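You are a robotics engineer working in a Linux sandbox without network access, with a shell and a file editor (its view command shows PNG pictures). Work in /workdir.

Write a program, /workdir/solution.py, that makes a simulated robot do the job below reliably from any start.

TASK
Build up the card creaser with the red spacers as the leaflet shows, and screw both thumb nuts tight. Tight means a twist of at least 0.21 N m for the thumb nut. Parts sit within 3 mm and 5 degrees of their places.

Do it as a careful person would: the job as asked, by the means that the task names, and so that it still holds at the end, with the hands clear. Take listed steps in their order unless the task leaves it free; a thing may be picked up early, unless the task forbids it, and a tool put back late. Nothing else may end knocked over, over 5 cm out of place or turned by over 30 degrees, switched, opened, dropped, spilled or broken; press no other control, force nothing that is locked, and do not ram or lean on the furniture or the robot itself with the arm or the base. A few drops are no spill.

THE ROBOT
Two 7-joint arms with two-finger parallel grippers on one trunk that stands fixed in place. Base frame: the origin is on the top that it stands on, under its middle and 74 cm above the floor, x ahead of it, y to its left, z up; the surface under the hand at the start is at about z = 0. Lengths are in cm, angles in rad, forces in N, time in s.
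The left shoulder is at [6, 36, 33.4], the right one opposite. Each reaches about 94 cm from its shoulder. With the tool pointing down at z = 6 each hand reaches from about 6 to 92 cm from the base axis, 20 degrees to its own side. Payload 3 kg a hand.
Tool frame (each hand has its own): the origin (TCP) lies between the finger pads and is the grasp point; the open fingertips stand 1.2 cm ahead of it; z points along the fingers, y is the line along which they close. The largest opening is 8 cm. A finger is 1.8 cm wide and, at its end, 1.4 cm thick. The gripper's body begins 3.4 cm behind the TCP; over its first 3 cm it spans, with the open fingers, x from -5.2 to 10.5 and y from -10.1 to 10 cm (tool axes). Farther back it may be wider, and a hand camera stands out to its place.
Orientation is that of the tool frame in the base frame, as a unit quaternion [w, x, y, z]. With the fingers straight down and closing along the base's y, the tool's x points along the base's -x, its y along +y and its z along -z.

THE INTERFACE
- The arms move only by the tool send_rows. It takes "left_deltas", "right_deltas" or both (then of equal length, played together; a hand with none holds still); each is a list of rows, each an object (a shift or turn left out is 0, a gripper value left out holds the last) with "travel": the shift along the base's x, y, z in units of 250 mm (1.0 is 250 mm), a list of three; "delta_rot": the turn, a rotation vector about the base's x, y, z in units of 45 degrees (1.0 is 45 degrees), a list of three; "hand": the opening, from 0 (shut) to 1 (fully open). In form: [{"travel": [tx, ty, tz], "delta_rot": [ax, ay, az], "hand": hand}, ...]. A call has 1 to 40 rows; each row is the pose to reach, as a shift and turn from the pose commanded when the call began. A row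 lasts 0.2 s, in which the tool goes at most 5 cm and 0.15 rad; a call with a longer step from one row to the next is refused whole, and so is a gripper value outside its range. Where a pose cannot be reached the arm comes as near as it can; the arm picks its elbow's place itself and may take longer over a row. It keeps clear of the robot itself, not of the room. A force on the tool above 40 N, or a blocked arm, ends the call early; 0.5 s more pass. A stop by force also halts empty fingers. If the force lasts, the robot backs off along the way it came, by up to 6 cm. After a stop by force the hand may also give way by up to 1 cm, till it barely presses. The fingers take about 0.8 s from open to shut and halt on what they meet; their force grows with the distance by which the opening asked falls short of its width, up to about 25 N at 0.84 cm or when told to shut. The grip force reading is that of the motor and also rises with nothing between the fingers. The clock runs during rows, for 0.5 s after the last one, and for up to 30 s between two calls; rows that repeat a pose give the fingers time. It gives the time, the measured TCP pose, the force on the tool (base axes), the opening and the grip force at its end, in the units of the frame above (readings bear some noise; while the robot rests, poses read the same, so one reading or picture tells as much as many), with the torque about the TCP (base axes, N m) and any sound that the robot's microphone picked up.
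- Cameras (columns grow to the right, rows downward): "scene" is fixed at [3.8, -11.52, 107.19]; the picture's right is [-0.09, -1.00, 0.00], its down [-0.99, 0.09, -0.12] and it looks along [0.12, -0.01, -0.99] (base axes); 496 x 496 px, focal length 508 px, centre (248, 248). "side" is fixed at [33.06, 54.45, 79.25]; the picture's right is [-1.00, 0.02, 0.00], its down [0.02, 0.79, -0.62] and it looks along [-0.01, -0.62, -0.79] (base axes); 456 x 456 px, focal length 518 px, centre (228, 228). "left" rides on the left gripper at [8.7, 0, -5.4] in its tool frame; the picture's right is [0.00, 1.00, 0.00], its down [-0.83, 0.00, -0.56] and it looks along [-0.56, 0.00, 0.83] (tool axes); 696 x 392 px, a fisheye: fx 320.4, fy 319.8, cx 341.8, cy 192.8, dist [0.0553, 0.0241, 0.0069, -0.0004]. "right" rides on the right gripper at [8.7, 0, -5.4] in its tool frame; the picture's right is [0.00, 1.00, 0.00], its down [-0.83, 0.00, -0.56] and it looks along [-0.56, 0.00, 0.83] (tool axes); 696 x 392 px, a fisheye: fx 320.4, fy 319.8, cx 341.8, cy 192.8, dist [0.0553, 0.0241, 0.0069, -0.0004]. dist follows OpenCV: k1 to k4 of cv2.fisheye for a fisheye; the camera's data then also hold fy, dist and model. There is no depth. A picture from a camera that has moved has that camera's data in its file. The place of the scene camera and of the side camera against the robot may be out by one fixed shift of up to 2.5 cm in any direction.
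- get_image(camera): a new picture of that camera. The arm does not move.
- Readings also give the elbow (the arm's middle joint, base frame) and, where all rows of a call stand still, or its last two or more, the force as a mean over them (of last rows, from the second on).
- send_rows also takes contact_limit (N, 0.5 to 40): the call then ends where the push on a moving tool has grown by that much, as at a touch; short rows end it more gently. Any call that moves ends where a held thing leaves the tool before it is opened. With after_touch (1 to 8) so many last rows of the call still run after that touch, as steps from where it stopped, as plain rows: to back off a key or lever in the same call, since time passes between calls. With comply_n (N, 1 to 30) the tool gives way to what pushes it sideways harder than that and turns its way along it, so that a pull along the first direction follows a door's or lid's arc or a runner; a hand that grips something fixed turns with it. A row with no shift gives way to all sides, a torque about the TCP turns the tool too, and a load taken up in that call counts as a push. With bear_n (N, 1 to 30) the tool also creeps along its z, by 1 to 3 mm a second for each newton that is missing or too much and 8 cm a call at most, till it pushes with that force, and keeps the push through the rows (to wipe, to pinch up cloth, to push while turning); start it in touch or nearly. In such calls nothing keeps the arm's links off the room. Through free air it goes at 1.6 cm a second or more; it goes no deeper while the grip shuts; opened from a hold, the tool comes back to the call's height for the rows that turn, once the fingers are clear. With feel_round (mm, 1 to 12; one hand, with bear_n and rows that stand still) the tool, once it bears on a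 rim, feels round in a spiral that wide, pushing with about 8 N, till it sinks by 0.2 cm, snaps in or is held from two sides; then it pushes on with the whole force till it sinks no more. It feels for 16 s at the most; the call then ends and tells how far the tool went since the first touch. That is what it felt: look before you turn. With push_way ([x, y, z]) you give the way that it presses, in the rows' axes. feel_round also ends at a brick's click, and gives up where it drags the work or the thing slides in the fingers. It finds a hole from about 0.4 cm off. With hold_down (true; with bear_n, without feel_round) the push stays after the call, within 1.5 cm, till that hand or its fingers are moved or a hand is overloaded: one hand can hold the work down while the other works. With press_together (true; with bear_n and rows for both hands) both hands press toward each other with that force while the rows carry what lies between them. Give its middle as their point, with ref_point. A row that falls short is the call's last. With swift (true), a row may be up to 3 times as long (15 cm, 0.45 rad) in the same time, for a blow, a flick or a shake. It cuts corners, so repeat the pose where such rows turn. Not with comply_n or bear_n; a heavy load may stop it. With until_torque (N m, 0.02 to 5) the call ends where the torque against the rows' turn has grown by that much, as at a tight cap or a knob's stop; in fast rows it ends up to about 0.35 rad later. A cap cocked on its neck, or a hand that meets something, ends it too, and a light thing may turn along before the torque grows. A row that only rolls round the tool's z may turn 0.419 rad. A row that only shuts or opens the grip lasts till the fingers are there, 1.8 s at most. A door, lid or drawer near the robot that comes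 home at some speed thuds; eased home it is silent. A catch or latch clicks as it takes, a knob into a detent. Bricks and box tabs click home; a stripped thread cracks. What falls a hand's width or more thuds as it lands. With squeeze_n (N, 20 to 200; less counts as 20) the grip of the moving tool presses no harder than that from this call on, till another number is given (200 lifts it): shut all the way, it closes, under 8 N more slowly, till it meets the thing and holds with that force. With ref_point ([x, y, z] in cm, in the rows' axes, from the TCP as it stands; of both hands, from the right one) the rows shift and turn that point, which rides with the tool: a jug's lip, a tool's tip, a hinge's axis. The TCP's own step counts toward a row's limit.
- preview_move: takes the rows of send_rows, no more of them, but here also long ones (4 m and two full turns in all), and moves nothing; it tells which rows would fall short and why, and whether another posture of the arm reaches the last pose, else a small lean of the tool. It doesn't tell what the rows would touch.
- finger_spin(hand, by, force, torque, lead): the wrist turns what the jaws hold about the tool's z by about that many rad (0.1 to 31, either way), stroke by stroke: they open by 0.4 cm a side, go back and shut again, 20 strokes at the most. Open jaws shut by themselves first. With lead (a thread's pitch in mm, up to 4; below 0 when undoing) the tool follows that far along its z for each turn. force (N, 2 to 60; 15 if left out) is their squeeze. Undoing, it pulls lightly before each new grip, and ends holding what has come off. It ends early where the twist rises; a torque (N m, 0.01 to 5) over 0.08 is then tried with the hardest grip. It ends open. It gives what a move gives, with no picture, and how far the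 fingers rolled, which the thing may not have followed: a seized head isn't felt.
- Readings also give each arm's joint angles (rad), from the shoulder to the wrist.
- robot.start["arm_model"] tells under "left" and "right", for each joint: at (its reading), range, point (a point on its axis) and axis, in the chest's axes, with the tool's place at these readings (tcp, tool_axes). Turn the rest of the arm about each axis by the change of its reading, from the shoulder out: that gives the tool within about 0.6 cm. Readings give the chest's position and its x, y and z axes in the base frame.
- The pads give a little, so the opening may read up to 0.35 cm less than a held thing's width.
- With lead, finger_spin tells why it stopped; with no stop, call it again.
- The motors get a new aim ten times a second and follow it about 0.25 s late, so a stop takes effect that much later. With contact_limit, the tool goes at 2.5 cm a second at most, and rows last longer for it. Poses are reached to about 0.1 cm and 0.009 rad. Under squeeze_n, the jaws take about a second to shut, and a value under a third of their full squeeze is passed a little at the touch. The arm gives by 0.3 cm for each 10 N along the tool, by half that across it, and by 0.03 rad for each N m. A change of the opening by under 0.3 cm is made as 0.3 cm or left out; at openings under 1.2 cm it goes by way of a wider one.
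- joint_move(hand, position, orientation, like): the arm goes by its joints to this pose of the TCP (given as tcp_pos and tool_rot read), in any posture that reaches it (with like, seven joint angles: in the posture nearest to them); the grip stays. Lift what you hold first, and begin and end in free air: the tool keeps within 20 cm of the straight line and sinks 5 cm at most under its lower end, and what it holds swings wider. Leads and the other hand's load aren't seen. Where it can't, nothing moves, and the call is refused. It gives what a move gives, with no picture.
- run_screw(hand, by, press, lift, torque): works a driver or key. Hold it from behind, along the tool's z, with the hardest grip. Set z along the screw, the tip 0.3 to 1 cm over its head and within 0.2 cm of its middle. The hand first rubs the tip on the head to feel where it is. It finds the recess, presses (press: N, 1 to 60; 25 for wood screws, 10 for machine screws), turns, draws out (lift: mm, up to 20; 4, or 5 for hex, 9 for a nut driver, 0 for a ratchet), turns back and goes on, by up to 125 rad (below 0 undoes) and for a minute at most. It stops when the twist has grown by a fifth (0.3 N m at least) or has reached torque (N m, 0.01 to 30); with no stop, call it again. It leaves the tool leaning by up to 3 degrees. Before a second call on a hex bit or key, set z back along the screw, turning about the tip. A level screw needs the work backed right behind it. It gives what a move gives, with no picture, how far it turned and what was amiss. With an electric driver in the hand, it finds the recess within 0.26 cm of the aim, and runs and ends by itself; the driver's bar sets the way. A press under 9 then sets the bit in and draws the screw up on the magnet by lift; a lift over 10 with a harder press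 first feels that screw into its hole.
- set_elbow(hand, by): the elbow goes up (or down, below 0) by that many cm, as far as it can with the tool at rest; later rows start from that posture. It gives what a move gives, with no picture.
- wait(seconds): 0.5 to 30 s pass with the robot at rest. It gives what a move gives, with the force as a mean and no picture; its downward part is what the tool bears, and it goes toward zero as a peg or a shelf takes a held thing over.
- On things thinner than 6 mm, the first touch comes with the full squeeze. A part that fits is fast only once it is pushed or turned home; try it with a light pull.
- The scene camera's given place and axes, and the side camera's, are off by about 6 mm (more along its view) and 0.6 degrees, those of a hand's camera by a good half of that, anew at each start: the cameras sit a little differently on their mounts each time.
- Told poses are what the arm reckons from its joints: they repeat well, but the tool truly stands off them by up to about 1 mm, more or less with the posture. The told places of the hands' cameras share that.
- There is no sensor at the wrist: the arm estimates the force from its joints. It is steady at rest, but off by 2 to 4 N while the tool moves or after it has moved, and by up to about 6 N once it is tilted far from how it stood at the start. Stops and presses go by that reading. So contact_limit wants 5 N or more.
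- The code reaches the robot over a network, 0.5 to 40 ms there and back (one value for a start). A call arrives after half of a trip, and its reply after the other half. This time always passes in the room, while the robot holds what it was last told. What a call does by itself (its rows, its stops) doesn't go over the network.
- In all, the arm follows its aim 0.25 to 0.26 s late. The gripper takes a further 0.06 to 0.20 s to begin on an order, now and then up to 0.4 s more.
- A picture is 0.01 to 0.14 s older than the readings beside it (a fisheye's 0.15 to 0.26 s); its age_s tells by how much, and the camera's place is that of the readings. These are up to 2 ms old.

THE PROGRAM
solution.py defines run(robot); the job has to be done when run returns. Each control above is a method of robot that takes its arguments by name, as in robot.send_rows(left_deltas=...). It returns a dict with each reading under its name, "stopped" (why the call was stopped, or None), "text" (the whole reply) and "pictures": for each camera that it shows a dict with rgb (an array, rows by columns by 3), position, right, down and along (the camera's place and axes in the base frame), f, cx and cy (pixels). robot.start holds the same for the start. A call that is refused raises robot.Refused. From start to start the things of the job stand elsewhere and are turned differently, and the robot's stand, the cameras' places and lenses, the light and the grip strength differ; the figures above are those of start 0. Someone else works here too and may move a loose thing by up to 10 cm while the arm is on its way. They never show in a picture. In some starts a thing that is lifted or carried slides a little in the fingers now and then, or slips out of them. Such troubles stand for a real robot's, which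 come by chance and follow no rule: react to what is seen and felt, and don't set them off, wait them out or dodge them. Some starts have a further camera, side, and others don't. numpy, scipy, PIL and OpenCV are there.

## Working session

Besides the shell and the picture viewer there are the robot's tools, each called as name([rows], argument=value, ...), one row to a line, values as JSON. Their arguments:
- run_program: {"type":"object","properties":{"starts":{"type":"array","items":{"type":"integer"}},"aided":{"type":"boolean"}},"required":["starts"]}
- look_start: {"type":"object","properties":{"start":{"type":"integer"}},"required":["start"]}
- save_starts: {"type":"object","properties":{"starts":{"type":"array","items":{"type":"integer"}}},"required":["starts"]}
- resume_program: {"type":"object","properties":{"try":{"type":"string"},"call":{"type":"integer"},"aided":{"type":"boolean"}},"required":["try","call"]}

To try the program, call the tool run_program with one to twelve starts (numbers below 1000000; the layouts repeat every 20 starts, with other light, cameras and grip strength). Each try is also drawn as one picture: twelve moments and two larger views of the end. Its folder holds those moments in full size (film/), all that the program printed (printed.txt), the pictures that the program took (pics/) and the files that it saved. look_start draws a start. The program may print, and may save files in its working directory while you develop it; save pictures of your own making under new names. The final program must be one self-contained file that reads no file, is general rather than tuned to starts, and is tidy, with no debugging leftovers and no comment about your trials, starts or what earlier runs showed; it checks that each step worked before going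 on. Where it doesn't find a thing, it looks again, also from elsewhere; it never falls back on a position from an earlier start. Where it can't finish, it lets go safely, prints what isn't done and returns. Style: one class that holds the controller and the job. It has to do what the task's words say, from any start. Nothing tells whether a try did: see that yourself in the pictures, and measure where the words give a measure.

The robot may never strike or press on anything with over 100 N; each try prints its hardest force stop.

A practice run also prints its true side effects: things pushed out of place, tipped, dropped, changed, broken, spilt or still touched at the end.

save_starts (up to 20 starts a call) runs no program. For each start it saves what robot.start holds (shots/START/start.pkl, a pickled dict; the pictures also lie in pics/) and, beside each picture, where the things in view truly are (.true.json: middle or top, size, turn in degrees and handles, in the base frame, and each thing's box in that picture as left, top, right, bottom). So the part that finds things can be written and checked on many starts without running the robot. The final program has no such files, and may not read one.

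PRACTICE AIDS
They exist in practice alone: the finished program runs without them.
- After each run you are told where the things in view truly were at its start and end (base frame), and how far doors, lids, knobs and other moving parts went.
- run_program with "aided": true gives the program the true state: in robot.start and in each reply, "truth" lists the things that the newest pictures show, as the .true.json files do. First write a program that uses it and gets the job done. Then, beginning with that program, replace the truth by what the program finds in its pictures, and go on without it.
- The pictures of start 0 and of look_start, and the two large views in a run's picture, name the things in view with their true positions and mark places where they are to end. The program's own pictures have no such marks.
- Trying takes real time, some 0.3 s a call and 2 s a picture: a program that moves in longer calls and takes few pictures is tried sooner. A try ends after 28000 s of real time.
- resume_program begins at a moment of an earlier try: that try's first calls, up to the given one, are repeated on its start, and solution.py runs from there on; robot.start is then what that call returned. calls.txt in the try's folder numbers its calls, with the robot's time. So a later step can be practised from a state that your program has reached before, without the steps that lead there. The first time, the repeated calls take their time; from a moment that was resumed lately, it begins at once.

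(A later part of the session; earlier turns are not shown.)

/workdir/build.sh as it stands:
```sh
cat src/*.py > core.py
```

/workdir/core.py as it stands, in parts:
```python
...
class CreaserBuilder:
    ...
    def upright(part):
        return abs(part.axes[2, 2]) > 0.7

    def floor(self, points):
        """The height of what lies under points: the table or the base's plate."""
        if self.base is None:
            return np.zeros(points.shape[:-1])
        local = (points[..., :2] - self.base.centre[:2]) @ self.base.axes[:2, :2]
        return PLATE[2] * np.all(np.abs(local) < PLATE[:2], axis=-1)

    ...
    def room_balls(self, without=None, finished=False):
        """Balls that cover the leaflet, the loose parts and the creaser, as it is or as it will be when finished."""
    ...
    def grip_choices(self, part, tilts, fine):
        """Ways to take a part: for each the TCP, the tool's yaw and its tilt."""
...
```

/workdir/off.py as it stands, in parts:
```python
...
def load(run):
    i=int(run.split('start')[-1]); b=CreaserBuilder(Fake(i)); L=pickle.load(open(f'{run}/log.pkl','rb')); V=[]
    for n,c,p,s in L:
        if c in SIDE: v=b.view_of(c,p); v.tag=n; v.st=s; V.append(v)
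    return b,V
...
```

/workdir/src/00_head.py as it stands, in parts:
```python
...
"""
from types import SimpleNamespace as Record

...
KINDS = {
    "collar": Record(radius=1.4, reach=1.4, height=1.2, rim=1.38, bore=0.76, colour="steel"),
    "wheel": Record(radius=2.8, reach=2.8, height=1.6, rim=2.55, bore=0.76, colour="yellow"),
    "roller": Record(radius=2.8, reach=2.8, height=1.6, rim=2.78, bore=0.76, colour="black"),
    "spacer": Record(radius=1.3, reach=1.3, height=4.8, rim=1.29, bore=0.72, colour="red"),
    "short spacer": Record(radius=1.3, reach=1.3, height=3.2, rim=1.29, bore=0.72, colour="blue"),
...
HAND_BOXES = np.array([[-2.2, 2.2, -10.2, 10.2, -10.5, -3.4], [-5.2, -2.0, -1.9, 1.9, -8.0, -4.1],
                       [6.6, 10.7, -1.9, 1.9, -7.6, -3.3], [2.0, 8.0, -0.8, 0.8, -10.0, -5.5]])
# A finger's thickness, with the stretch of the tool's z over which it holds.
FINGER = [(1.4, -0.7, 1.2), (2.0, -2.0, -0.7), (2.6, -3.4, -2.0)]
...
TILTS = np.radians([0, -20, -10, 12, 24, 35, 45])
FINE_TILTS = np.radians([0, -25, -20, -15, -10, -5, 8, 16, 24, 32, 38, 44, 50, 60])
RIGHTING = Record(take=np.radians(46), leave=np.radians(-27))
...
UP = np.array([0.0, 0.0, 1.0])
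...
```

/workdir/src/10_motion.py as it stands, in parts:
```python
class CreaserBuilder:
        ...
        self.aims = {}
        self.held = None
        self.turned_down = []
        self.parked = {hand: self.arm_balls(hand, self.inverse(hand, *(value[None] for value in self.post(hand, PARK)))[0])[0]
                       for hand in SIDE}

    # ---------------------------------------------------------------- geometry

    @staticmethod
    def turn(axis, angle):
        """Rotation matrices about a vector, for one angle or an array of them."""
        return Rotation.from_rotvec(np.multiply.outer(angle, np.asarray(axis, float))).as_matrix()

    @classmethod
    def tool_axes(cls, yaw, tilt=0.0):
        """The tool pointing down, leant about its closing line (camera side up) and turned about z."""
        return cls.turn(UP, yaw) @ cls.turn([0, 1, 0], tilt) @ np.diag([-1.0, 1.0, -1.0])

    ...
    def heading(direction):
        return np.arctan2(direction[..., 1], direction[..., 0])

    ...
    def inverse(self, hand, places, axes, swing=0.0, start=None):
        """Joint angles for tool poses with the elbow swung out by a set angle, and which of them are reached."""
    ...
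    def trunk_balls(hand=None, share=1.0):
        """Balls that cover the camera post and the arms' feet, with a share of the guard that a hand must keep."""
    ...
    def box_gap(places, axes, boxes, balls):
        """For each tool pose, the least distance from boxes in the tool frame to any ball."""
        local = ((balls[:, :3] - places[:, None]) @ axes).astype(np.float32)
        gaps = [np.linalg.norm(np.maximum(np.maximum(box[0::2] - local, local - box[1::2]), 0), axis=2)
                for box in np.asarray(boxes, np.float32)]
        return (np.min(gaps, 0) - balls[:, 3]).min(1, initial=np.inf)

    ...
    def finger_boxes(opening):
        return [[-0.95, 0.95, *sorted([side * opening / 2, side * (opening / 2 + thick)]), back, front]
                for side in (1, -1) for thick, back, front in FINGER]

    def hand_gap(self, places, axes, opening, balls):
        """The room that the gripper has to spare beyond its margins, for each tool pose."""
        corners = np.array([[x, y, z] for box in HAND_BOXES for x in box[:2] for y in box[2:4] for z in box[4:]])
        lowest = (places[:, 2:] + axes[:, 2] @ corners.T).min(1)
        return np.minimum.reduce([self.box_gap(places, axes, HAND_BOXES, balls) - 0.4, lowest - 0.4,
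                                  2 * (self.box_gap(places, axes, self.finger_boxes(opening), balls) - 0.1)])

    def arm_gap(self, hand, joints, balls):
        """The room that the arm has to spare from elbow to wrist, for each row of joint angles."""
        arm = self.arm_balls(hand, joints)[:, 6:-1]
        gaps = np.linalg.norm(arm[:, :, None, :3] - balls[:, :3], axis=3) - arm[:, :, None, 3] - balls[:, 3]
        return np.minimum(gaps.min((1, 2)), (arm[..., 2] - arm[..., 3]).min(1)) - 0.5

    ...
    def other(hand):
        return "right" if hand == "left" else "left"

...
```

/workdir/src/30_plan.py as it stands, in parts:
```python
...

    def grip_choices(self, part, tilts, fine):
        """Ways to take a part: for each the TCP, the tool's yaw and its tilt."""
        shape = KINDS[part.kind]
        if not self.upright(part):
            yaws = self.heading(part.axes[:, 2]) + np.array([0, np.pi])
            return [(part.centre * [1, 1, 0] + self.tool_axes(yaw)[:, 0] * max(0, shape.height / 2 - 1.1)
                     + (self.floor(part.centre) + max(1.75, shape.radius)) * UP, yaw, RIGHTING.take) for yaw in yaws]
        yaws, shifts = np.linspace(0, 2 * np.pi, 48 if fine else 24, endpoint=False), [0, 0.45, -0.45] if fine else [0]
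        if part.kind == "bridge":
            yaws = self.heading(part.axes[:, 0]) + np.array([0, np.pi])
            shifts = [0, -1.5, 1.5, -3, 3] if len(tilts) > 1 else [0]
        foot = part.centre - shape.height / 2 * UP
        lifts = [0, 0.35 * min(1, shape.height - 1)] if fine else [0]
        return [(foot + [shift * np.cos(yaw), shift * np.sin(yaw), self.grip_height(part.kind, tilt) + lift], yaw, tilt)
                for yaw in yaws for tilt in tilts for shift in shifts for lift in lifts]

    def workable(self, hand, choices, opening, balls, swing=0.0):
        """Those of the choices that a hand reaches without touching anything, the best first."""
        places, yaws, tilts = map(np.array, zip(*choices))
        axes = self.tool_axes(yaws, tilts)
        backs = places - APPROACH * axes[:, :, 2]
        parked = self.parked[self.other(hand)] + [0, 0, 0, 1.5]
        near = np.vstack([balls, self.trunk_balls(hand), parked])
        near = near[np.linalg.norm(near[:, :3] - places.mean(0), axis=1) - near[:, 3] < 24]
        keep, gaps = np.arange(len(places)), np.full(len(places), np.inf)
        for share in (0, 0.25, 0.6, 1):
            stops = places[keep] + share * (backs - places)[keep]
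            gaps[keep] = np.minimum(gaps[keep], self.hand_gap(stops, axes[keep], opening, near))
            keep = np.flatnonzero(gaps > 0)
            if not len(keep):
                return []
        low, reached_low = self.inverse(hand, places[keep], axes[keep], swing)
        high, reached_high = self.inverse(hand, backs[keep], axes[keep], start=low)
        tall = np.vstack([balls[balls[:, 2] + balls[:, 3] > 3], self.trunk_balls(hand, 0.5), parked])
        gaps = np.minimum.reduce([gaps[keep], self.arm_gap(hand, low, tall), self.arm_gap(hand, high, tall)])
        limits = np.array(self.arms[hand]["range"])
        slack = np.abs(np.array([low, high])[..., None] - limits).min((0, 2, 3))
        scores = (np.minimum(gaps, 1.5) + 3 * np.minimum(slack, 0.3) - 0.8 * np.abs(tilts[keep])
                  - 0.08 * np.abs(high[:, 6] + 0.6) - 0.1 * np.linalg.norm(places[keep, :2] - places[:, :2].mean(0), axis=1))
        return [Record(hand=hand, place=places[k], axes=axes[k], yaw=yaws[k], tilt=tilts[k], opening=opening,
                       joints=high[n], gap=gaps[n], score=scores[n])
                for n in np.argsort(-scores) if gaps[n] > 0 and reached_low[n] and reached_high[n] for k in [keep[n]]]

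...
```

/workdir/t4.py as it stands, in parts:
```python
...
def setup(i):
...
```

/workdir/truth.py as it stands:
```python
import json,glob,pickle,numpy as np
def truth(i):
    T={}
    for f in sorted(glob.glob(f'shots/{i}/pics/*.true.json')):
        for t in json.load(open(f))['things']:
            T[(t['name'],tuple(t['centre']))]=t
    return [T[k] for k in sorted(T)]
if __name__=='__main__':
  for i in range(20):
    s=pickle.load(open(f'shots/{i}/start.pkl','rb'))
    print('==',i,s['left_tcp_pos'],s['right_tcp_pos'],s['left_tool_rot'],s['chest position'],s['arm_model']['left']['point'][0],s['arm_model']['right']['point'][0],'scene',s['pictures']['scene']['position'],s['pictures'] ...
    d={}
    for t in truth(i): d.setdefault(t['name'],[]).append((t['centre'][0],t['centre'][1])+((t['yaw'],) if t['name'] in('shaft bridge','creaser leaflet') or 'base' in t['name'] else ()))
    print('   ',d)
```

```bash
cd /workdir; cat > t10.py <<'E'
from t4 import *
for i,xy in((0,(9.5,-24.1)),(13,(17,-30)),(2,(14,26)),(7,(7.5,23))):
    b=setup(i); p=min(b.parts,key=lambda p:np.linalg.norm(p.centre[:2]-xy)); print(i,p.kind,p.centre)
    ch=b.grip_choices(p,np.radians([-28,-25,-22,-20,-15,-10,0,10,20,30,35,40,44,47,50,53]),True); P,Y,T=map(np.array,zip(*ch)); A=b.tool_axes(Y,T); op=2*KINDS[p.kind].radius+.6
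    room=b.room_balls(without=p); room=room[np.linalg.norm(room[:,:3]-p.centre,axis=1)<25]
    g0=np.minimum(b.hand_gap(P,A,op,room),b.hand_gap(P,A,op,b.trunk_balls()))
    K=np.flatnonzero(g0>-.2)
    for h in SIDE:
        best=[]
        for sw in(0,.5,-.5,1,-1):
            q,ok=b.inverse(h,P[K],A[K],sw); 
            gg=b.hand_gap(P[K],A[K],op,b.trunk_balls(h)[-22:]+0); gg=b.box_gap(P[K],A[K],HAND_BOXES,b.trunk_balls(h)[-22:])-.4; gf=b.box_gap(P[K],A[K],b.finger_boxes(op),b.trunk_balls(h)[-22:])
            ga=b.arm_gap(h,q,np.vstack([b.trunk_balls(h,.5),b.parked[b.other(h)]+[0,0,0,1.5]]))
            sc=np.where(ok,np.minimum.reduce([gg,gf,ga]),-99); k=sc.argmax()
            print('  ',h,sw,ok.sum(),'%.1f'%sc[k],'phys %.1f hand %.1f fing %.1f arm %.1f'%(g0[K[k]],gg[k],gf[k],ga[k]),np.degrees([Y[K[k]],T[K[k]]]).round(),q[k])
E
python3 t10.py
```

```text
0 collar [  9.5 -24.1   0.6]
   left 0 442 -0.8 phys 0.3 hand -0.8 fing -0.1 arm 3.6 [270. -22.] [ 1.43  0.69  0.    2.19 -0.42 -0.12  0.29]
   left 0.5 493 -0.8 phys 0.3 hand -0.8 fing -0.1 arm 3.6 [270. -22.] [ 0.87  0.81  0.5   2.02 -1.54  0.21  1.1 ]
   left -0.5 399 -1.0 phys 0.2 hand -1.0 fing 0.1 arm 0.4 [225. -22.] [ 2.    0.76 -0.5   2.    1.4   0.58 -1.95]
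   left 1 381 -0.8 phys 0.3 hand -0.8 fing -0.1 arm 3.6 [270. -22.] [ 0.42  1.16  1.    2.04 -1.82  0.65  1.02]
   left -1 387 -2.2 phys 0.6 hand -2.2 fing -1.1 arm -2.1 [15. 44.] [ 2.19  1.15 -1.    1.87  1.79  1.53  0.62]
   right 0 173 0.5 phys -0.1 hand 0.5 fing 1.2 arm 2.7 [75. 50.] [ 1.29  0.33  0.    2.9  -0.02  0.79  0.  ]
   right 0.5 179 0.5 phys -0.1 hand 0.5 fing 1.2 arm 2.7 [75. 50.] [ 0.63  0.4   0.5   2.88 -0.38  0.84  0.27]
   right -0.5 207 0.5 phys -0.1 hand 0.5 fing 1.2 arm 2.7 [75. 50.] [ 1.96  0.4  -0.5   2.88  0.36  0.83 -0.27]
   right 1 262 0.5 phys -0.1 hand 0.5 fing 1.2 arm 2.7 [75. 50.] [-0.21  0.93  1.    2.8  -1.03  1.3   0.76]
   right -1 185 0.2 phys -0.1 hand 0.2 fing 0.4 arm 1.0 [37. 50.] [ 2.4   0.85 -1.    2.83  1.14  1.36 -0.6 ]
13 collar [ 17.3 -30.    0.6]
   left 0 393 -0.0 phys 0.3 hand -0.0 fing 1.7 arm 3.0 [210. -22.] [ 1.35  0.82  0.    1.73  0.7   0.59 -1.85]
   left 0.5 461 -0.0 phys 0.3 hand -0.0 fing 1.7 arm 3.0 [210. -22.] [ 0.88  0.91  0.5   1.77 -0.02  0.47 -1.42]
   left -0.5 391 -0.0 phys 0.3 hand -0.0 fing 1.7 arm 3.0 [210. -22.] [ 1.78  0.91 -0.5   1.69  1.15  0.82 -2.05]
   left 1 379 -0.0 phys 0.3 hand -0.0 fing 1.7 arm 3.0 [210. -22.] [ 0.44  1.28  1.    1.7  -0.96  0.7  -0.87]
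   left -1 391 -1.4 phys -0.2 hand -1.4 fing -0.5 arm 2.8 [338.  50.] [ 1.56  1.54 -1.    0.72  1.55  1.99  0.56]
   right 0 135 0.9 phys -0.1 hand 0.9 fing 2.3 arm 2.7 [30. 50.] [ 0.5   0.33  0.    2.88 -0.02  0.8   0.  ]
   right 0.5 165 0.9 phys -0.1 hand 0.9 fing 2.3 arm 2.7 [30. 50.] [-0.16  0.4   0.5   2.87 -0.38  0.85  0.27]
   right -0.5 130 0.9 phys -0.1 hand 0.9 fing 2.3 arm 2.7 [30. 50.] [ 1.17  0.4  -0.5   2.87  0.35  0.84 -0.27]
   right 1 236 0.9 phys -0.1 hand 0.9 fing 2.3 arm 2.7 [30. 50.] [-0.98  0.92  1.    2.79 -1.02  1.29  0.75]
   right -1 194 0.9 phys -0.1 hand 0.9 fing 2.3 arm 1.7 [30. 50.] [ 2.01  0.94 -1.    2.79  1.01  1.29 -0.78]
2 collar [14.  25.5  0.6]
   left 0 89 1.0 phys -0.1 hand 1.0 fing 1.1 arm 2.7 [345.  50.] [ 0.64  0.33  0.    2.9   0.41  0.79 -0.05]
   left 0.5 76 1.0 phys -0.1 hand 1.0 fing 1.1 arm 2.7 [345.  50.] [-0.03  0.39  0.5   2.92  0.02  0.73  0.23]
   left -0.5 108 1.0 phys -0.1 hand 1.0 fing 1.1 arm 2.7 [345.  50.] [ 1.27  0.4  -0.5   2.88  0.7   0.91 -0.26]
   left 1 104 1.0 phys -0.1 hand 1.0 fing 1.1 arm 2.7 [345.  50.] [-1.21  1.31  1.    2.81 -1.18  1.45  1.11]
   left -1 138 1.0 phys -0.1 hand 1.0 fing 1.1 arm 2.7 [345.  50.] [ 2.01  0.84 -1.    2.81  1.13  1.36 -0.57]
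   right 0 427 -0.2 phys 0.7 hand -0.2 fing 1.6 arm 0.1 [112. -20.] [ 1.5   0.7   0.    2.02  0.96  0.19 -1.39]
   right 0.5 441 0.1 phys -0.1 hand 0.1 fing 1.9 arm 2.3 [120. -20.] [ 0.83  0.82  0.5   2.05 -0.56  0.14 -0.39]
   right -0.5 392 -0.4 phys 0.7 hand -0.4 fing 0.9 arm -0.2 [ 97. -20.] [ 2.01  0.81 -0.5   1.97  1.42  0.35 -1.34]
   right 1 421 0.1 phys -0.1 hand 0.1 fing 1.9 arm 2.3 [120. -20.] [ 0.35  1.22  1.    1.95 -1.44  0.58  0.08]
   right -1 392 -1.8 phys -0.1 hand -0.9 fing -0.1 arm -1.8 [ 0. 50.] [ 1.95  1.28 -1.    1.55  1.67  1.79  0.5 ]
7 wheel [ 7.5 23.   0.8]
   left 0 209 1.1 phys -0.1 hand 1.1 fing 1.5 arm 2.7 [285.  50.] [ 1.39  0.33  0.    2.88  0.09  0.8  -0.01]
   left 0.5 194 1.1 phys -0.1 hand 1.1 fing 1.5 arm 2.7 [285.  50.] [ 0.73  0.4   0.5   2.87 -0.28  0.83  0.27]
   left -0.5 231 1.1 phys -0.1 hand 1.1 fing 1.5 arm 2.7 [285.  50.] [ 2.05  0.4  -0.5   2.86  0.44  0.87 -0.27]
   left 1 271 1.1 phys -0.1 hand 1.1 fing 1.5 arm 2.7 [285.  50.] [-0.13  0.96  1.    2.79 -1.    1.28  0.81]
   left -1 159 0.9 phys -0.1 hand 0.9 fing 1.9 arm 1.9 [292.  50.] [ 2.76  0.88 -1.    2.79  1.04  1.32 -0.67]
   right 0 632 0.4 phys -0.1 hand 0.4 fing 0.9 arm 0.8 [105. -25.] [ 1.67  0.68  0.    2.04  1.62  0.07 -1.77]
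   right 0.5 661 0.4 phys -0.1 hand 0.4 fing 0.9 arm 3.8 [105. -25.] [ 0.85  0.82  0.5   2.04 -1.63  0.09  0.93]
   right -0.5 578 0.1 phys -0.1 hand 0.1 fing 0.8 arm 0.2 [120. -25.] [ 2.09  0.73 -0.5   2.06  1.66  0.46 -1.89]
   right 1 546 0.4 phys -0.1 hand 0.4 fing 0.9 arm 2.3 [105. -25.] [ 0.39  1.19  1.    2.08 -1.85  0.54  0.78]
   right -1 560 -2.2 phys -0.1 hand -2.1 fing -1.7 arm -2.2 [ 68. -25.] [ 2.71  1.2  -1.    2.07  1.81  0.53 -0.65]
```

```bash
cd /workdir; python3 - <<'E'
p='src/30_plan.py'; s=open(p).read()
a=s.index("    @staticmethod\n    def grip_height"); b=s.index("    def workable")
s=s[:a]+'''    def grip_choices(self, part, tilts, fine):
        """Ways to take a part, as low as the table allows: for each the TCP, the tool's yaw and its tilt."""
        shape = KINDS[part.kind]
        if not self.upright(part):
            yaws = self.heading(part.axes[:, 2]) + np.array([0, np.pi])
            return [(part.centre * [1, 1, 0] + self.tool_axes(yaw)[:, 0] * max(0, shape.height / 2 - 1.1)
                     + (self.floor(part.centre) + max(1.75, shape.radius)) * UP, yaw, RIGHTING.take) for yaw in yaws]
        yaws, shifts = np.linspace(0, 2 * np.pi, 48 if fine else 24, endpoint=False), [0, 0.45, -0.45] if fine else [0]
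        if part.kind == "bridge":
            yaws = self.heading(part.axes[:, 0]) + np.array([0, np.pi])
            shifts = [0, -1.5, 1.5, -3, 3] if len(tilts) > 1 else [0]
        foot = part.centre - shape.height / 2 * UP
        choices = []
        for tilt, shift, lift in product(tilts, shifts, [0, 0.25, 0.5] if fine else [0]):
            sine, cosine = np.sin(tilt), np.cos(tilt)
            height = lift + max(PAD.ahead * cosine + PAD.half_width * abs(sine) + (0.4 if part.kind == "nut" else 0.15),
                                shape.height - 0.6, 0.5 - (CORNERS @ self.tool_axes(0, tilt)[2]).min())
            off = 0 if part.kind == "bridge" else shift
            depth = min((PAD.ahead - off * sine) / cosine,
                        (PAD.half_width + np.sign(tilt) * off * cosine) / max(abs(sine), 1e-6))
            if shape.height - (height - depth) > PAD.least_overlap:
                choices += [(foot + [shift * np.cos(yaw), shift * np.sin(yaw), height], yaw, tilt) for yaw in yaws]
        return choices

'''+s[b:]
open(p,'w').write(s)
p='src/00_head.py'; s=open(p).read()
s=s.replace('''# A finger's thickness''','''CORNERS = np.array([corner for box in HAND_BOXES for corner in product(*box.reshape(3, 2))])
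PAD = Record(ahead=1.2, half_width=0.9, least_overlap=0.55)
# A finger's thickness''').replace("from types","from itertools import product\nfrom types").replace("[0, -25, -20, -15, -10, -5, 8, 16, 24, 32, 38, 44, 50, 60]","[0, -24, -21, -18, -14, -10, -5, 8, 16, 24, 32, 40, 45, 48, 51, 60]")
open(p,'w').write(s)
p='src/10_motion.py'; s=open(p).read()
s=s.replace('''        corners = np.array([[x, y, z] for box in HAND_BOXES for x in box[:2] for y in box[2:4] for z in box[4:]])
        lowest = (places[:, 2:] + axes[:, 2] @ corners.T).min(1)
''','''        lowest = (places[:, 2:] + axes[:, 2] @ CORNERS.T).min(1)
''').replace("lowest - 0.4,","2 * (lowest - 0.3),")
open(p,'w').write(s)
E
sh build.sh; export OMP_NUM_THREADS=1; (python3 t4.py 0 2 4 6 7  > o1.txt 2>&1 &  python3 t4.py 9 10 11 12 13 15 > o2.txt 2>&1; wait); cat o1.txt o2.txt
```

```text
0 14 -3.0 l0l1r0r1 collar[10, -24]?r/t51/g0.2NOSPOT collar[16, 1]R?l/t12/g0.5 7s
2 14 -3.0 l0l1r0r1 collar[14, 26]?l/t48/g0.4NOSPOT 5s
4 14 -13.0 l0l1 roller[17, -29]?l/t-18/g0.2 10s
6 14 -3.0 l0l1r0r1 wheel[10, 1]!r/t-24/g0.4NOSPOT 8s
7 14 -3.0 l0l1r0r1 wheel[8, 23]?r/t-24/g0.5 roller[11, 0]!r/t-24/g0.2 nut[15, -25]l/t-20/g0.5 12s
9 13 -3.0 l0l1r0r1 collar[14, 3]R?r/t0/g0.9 4s
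10 14 7.0 l1r0r1 wheel[16, 21]?r/t-5/g1.2 13s
11 14 -3.0 l0l1r0r1 collar[11, 2]?r/t-14/g0.3 collar[13, -5]R?l/t-10/g1.0 collar[14, -23]l/t-20/g0.7 9s
12 14 -3.0 l0l1r0r1 collar[19, -38]l/t-21/g0.6 9s
13 14 7.0 l1r0r1 bridge[31, 0]?l/t0/g0.4/sw0.5 collar[17, -30]?r/t48/g0.2 8s
15 14 -3.0 l0l1r0r1 bridge[14, 3]?r/t35/g0.3 4s
```

```bash
cd /workdir; python3 - <<'E'
import pickle,glob
for r in ('011','012','010'):
  for f in glob.glob(f'runs/{r}_start0/calls.pkl'):
    for c in pickle.load(open(f,'rb')):
        if c[0]=='finger_spin': print(r,c[1],{k:v for k,v in c[2].items() if not k.startswith('right') and 'chest' not in k and k!='text'}); last=c
print(last[2]['text'])
E
ls runs/01[012]_start0; tail -n 30 runs/012_start0/printed.txt | cut -c1-400
```

```text
runs/010_start0:
calls.txt
film
film.png
log.pkl
pics
printed.txt
solution.py

runs/011_start0:
calls.txt
film
film.png
pics
printed.txt
solution.py

runs/012_start0:
calls.txt
film
film.png
pics
printed.txt
solution.py
1 Tz -0.047 0.07 hand -76.6 (28.0, 13.8)
-0.5 Tz -0.105 0.07 hand -84.7 (20.0, 13.8)
-0.5 Tz -0.095 0.07 hand -92.3 (13.0, 13.8)
-0.5 Tz -0.044 0.08 hand -100.1 (5.0, 13.8)
-0.5 Tz 0.088 0.05 hand -108.0 (-2.0, 13.8)
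-0.5 Tz 0.198 0.07 hand -115.8 (-8.0, 13.8)
-0.5 Tz 0.182 0.06 hand -124.2 (-9.0, 13.8)
-0.5 Tz 0.138 0.05 hand -132.0 (-10.0, 13.8)
-0.5 Tz 0.056 0.08 hand -140.2 (-10.0, 13.8)
-0.5 Tz 0.126 0.17 hand -147.7 (-11.0, 13.8)
-0.5 Tz 0.158 0.1 hand -156.0 (-12.0, 13.8)
None
(-12.0, 13.8)
None
(-12.0, 13.8)

right_tcp_pos: [39.99, -46.0, 44.96]
right_tool_rot: [0.0, 0.0, 1.0, 0.0]
right_force: [-0.7, 0.3, -2.5]
right_mean force: [-0.7, 0.39, -2.56]
right_torque: [0.06, -0.04, -0.21]
right_opening: 8.0
right_grip_force: 0.1
right_joint angles: [-0.246, -0.651, -0.031, 2.379, -0.017, 1.414, -0.267]
right_elbow: [-6.31, -33.19, 63.51]
chest position: [-0.02, 0.01, 33.4]
chest axes: [[1.0, 0.0, 0.0], [0.0, 1.0, 0.0], [0.0, 0.0, 1.0]]
stops so far: 1, the hardest at 40 N
fingers rolled: 3.997
strokes: 5Traceback (most recent call last):
  File "<stdin>", line 6, in <module>
NameError: name 'last' is not defined. Did you mean: 'list'?
```

```bash
cd /workdir; grep -v '^right_\|^chest\|^left_\(el\|jo\|tool\)' runs/011_start0/printed.txt | cut -c1-330 | head -70; sed -n '/def run/,$p' runs/011_start0/solution.py | head -60
```

```text
[0.11, 0.13, -0.07] -111.6005946620969 (-6.0, 13.8)
0 0.07 -111.8 
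1 0.25 -111.9 (-6.0, 13.8)
2 0.11 -112.6 
3 0.23 -113.2 (-6.0, 13.8)
4 0.16 -113.8 
5 0.04 -113.9 (-7.0, 13.8)
6 0.23 -114.5 
7 0.08 -115.0 (-7.0, 13.8)
8 0.08 -115.6 
9 0.06 -116.2 (-8.0, 13.8)
10 -0.02 -116.4 
11 0.14 -117.0 (-8.0, 13.8)
12 0.17 -117.6 
13 0.2 -118.1 (-8.0, 13.8)
spin 0.3 511.4 [23.65, -0.15, 14.66] F [0.4, -0.2, -1.2] Tz -0.05 o 4.18 0.1 ['fingers rolled: 4.171', 'strokes: 7', 'stopped: the twist at the wrist rose to the torque asked for']
(-10.0, 13.8)
spin 0.4 540.6 [23.58, -0.12, 14.72] F [0.1, 0.2, 0.4] Tz -0.07 o 4.23 0.1 ['fingers rolled: 2.164', 'strokes: 4', 'stopped: the twist at the wrist rose to the torque asked for']
(-10.0, 13.8)
spin 0.5 580.5 [23.57, -0.11, 14.75] F [-1.1, 1.7, -1.5] Tz -0.07 o 4.29 0.2 ['fingers rolled: 6.004', 'strokes: 6']
(-11.0, 13.8)
spin 0.7 609.4 [23.48, -0.2, 14.72] F [0.4, 0.5, -0.9] Tz -0.16 o 4.23 0.0 ['fingers rolled: 6.004', 'strokes: 4']
(-12.0, 13.8)
spin 1.0 636.2 [23.55, -0.14, 14.66] F [0.7, 1.2, -0.8] Tz -0.06 o 4.23 0.0 ['fingers rolled: 3.176', 'strokes: 4', 'stopped: it turns too hard, or the strokes slip, at about 0.']
(-12.0, 13.8)
def run(robot):
    d=Dev(robot); h='left'
    L=np.array([23.48,-0.125])
    def nut():
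        d.pic(h); t=near(d,'nut',L); return t['yaw'],t['centre'][2]
    grip(d,h,0); d.upd(robot.wait(seconds=.5)); print(d.st['left_torque'],yawtilt(d.pose(h)[1])[0],nut())
    for i in range(14):
        d.upd(robot.send_rows(left_deltas=[{'delta_rot':[0,0,-0.5/45]}]*3)); print(i,d.st['left_torque'][2],round(yawtilt(d.pose(h)[1])[0],1),nut() if i%2 else '')
    grip(d,h,4.2)
    for tq in (0.3,0.4,0.5,0.7,1.0):
        r=d.upd(robot.finger_spin(hand=h,by=6,lead=1.25,torque=tq)); brief(d,h,f'spin {tq}'); print(nut())
```

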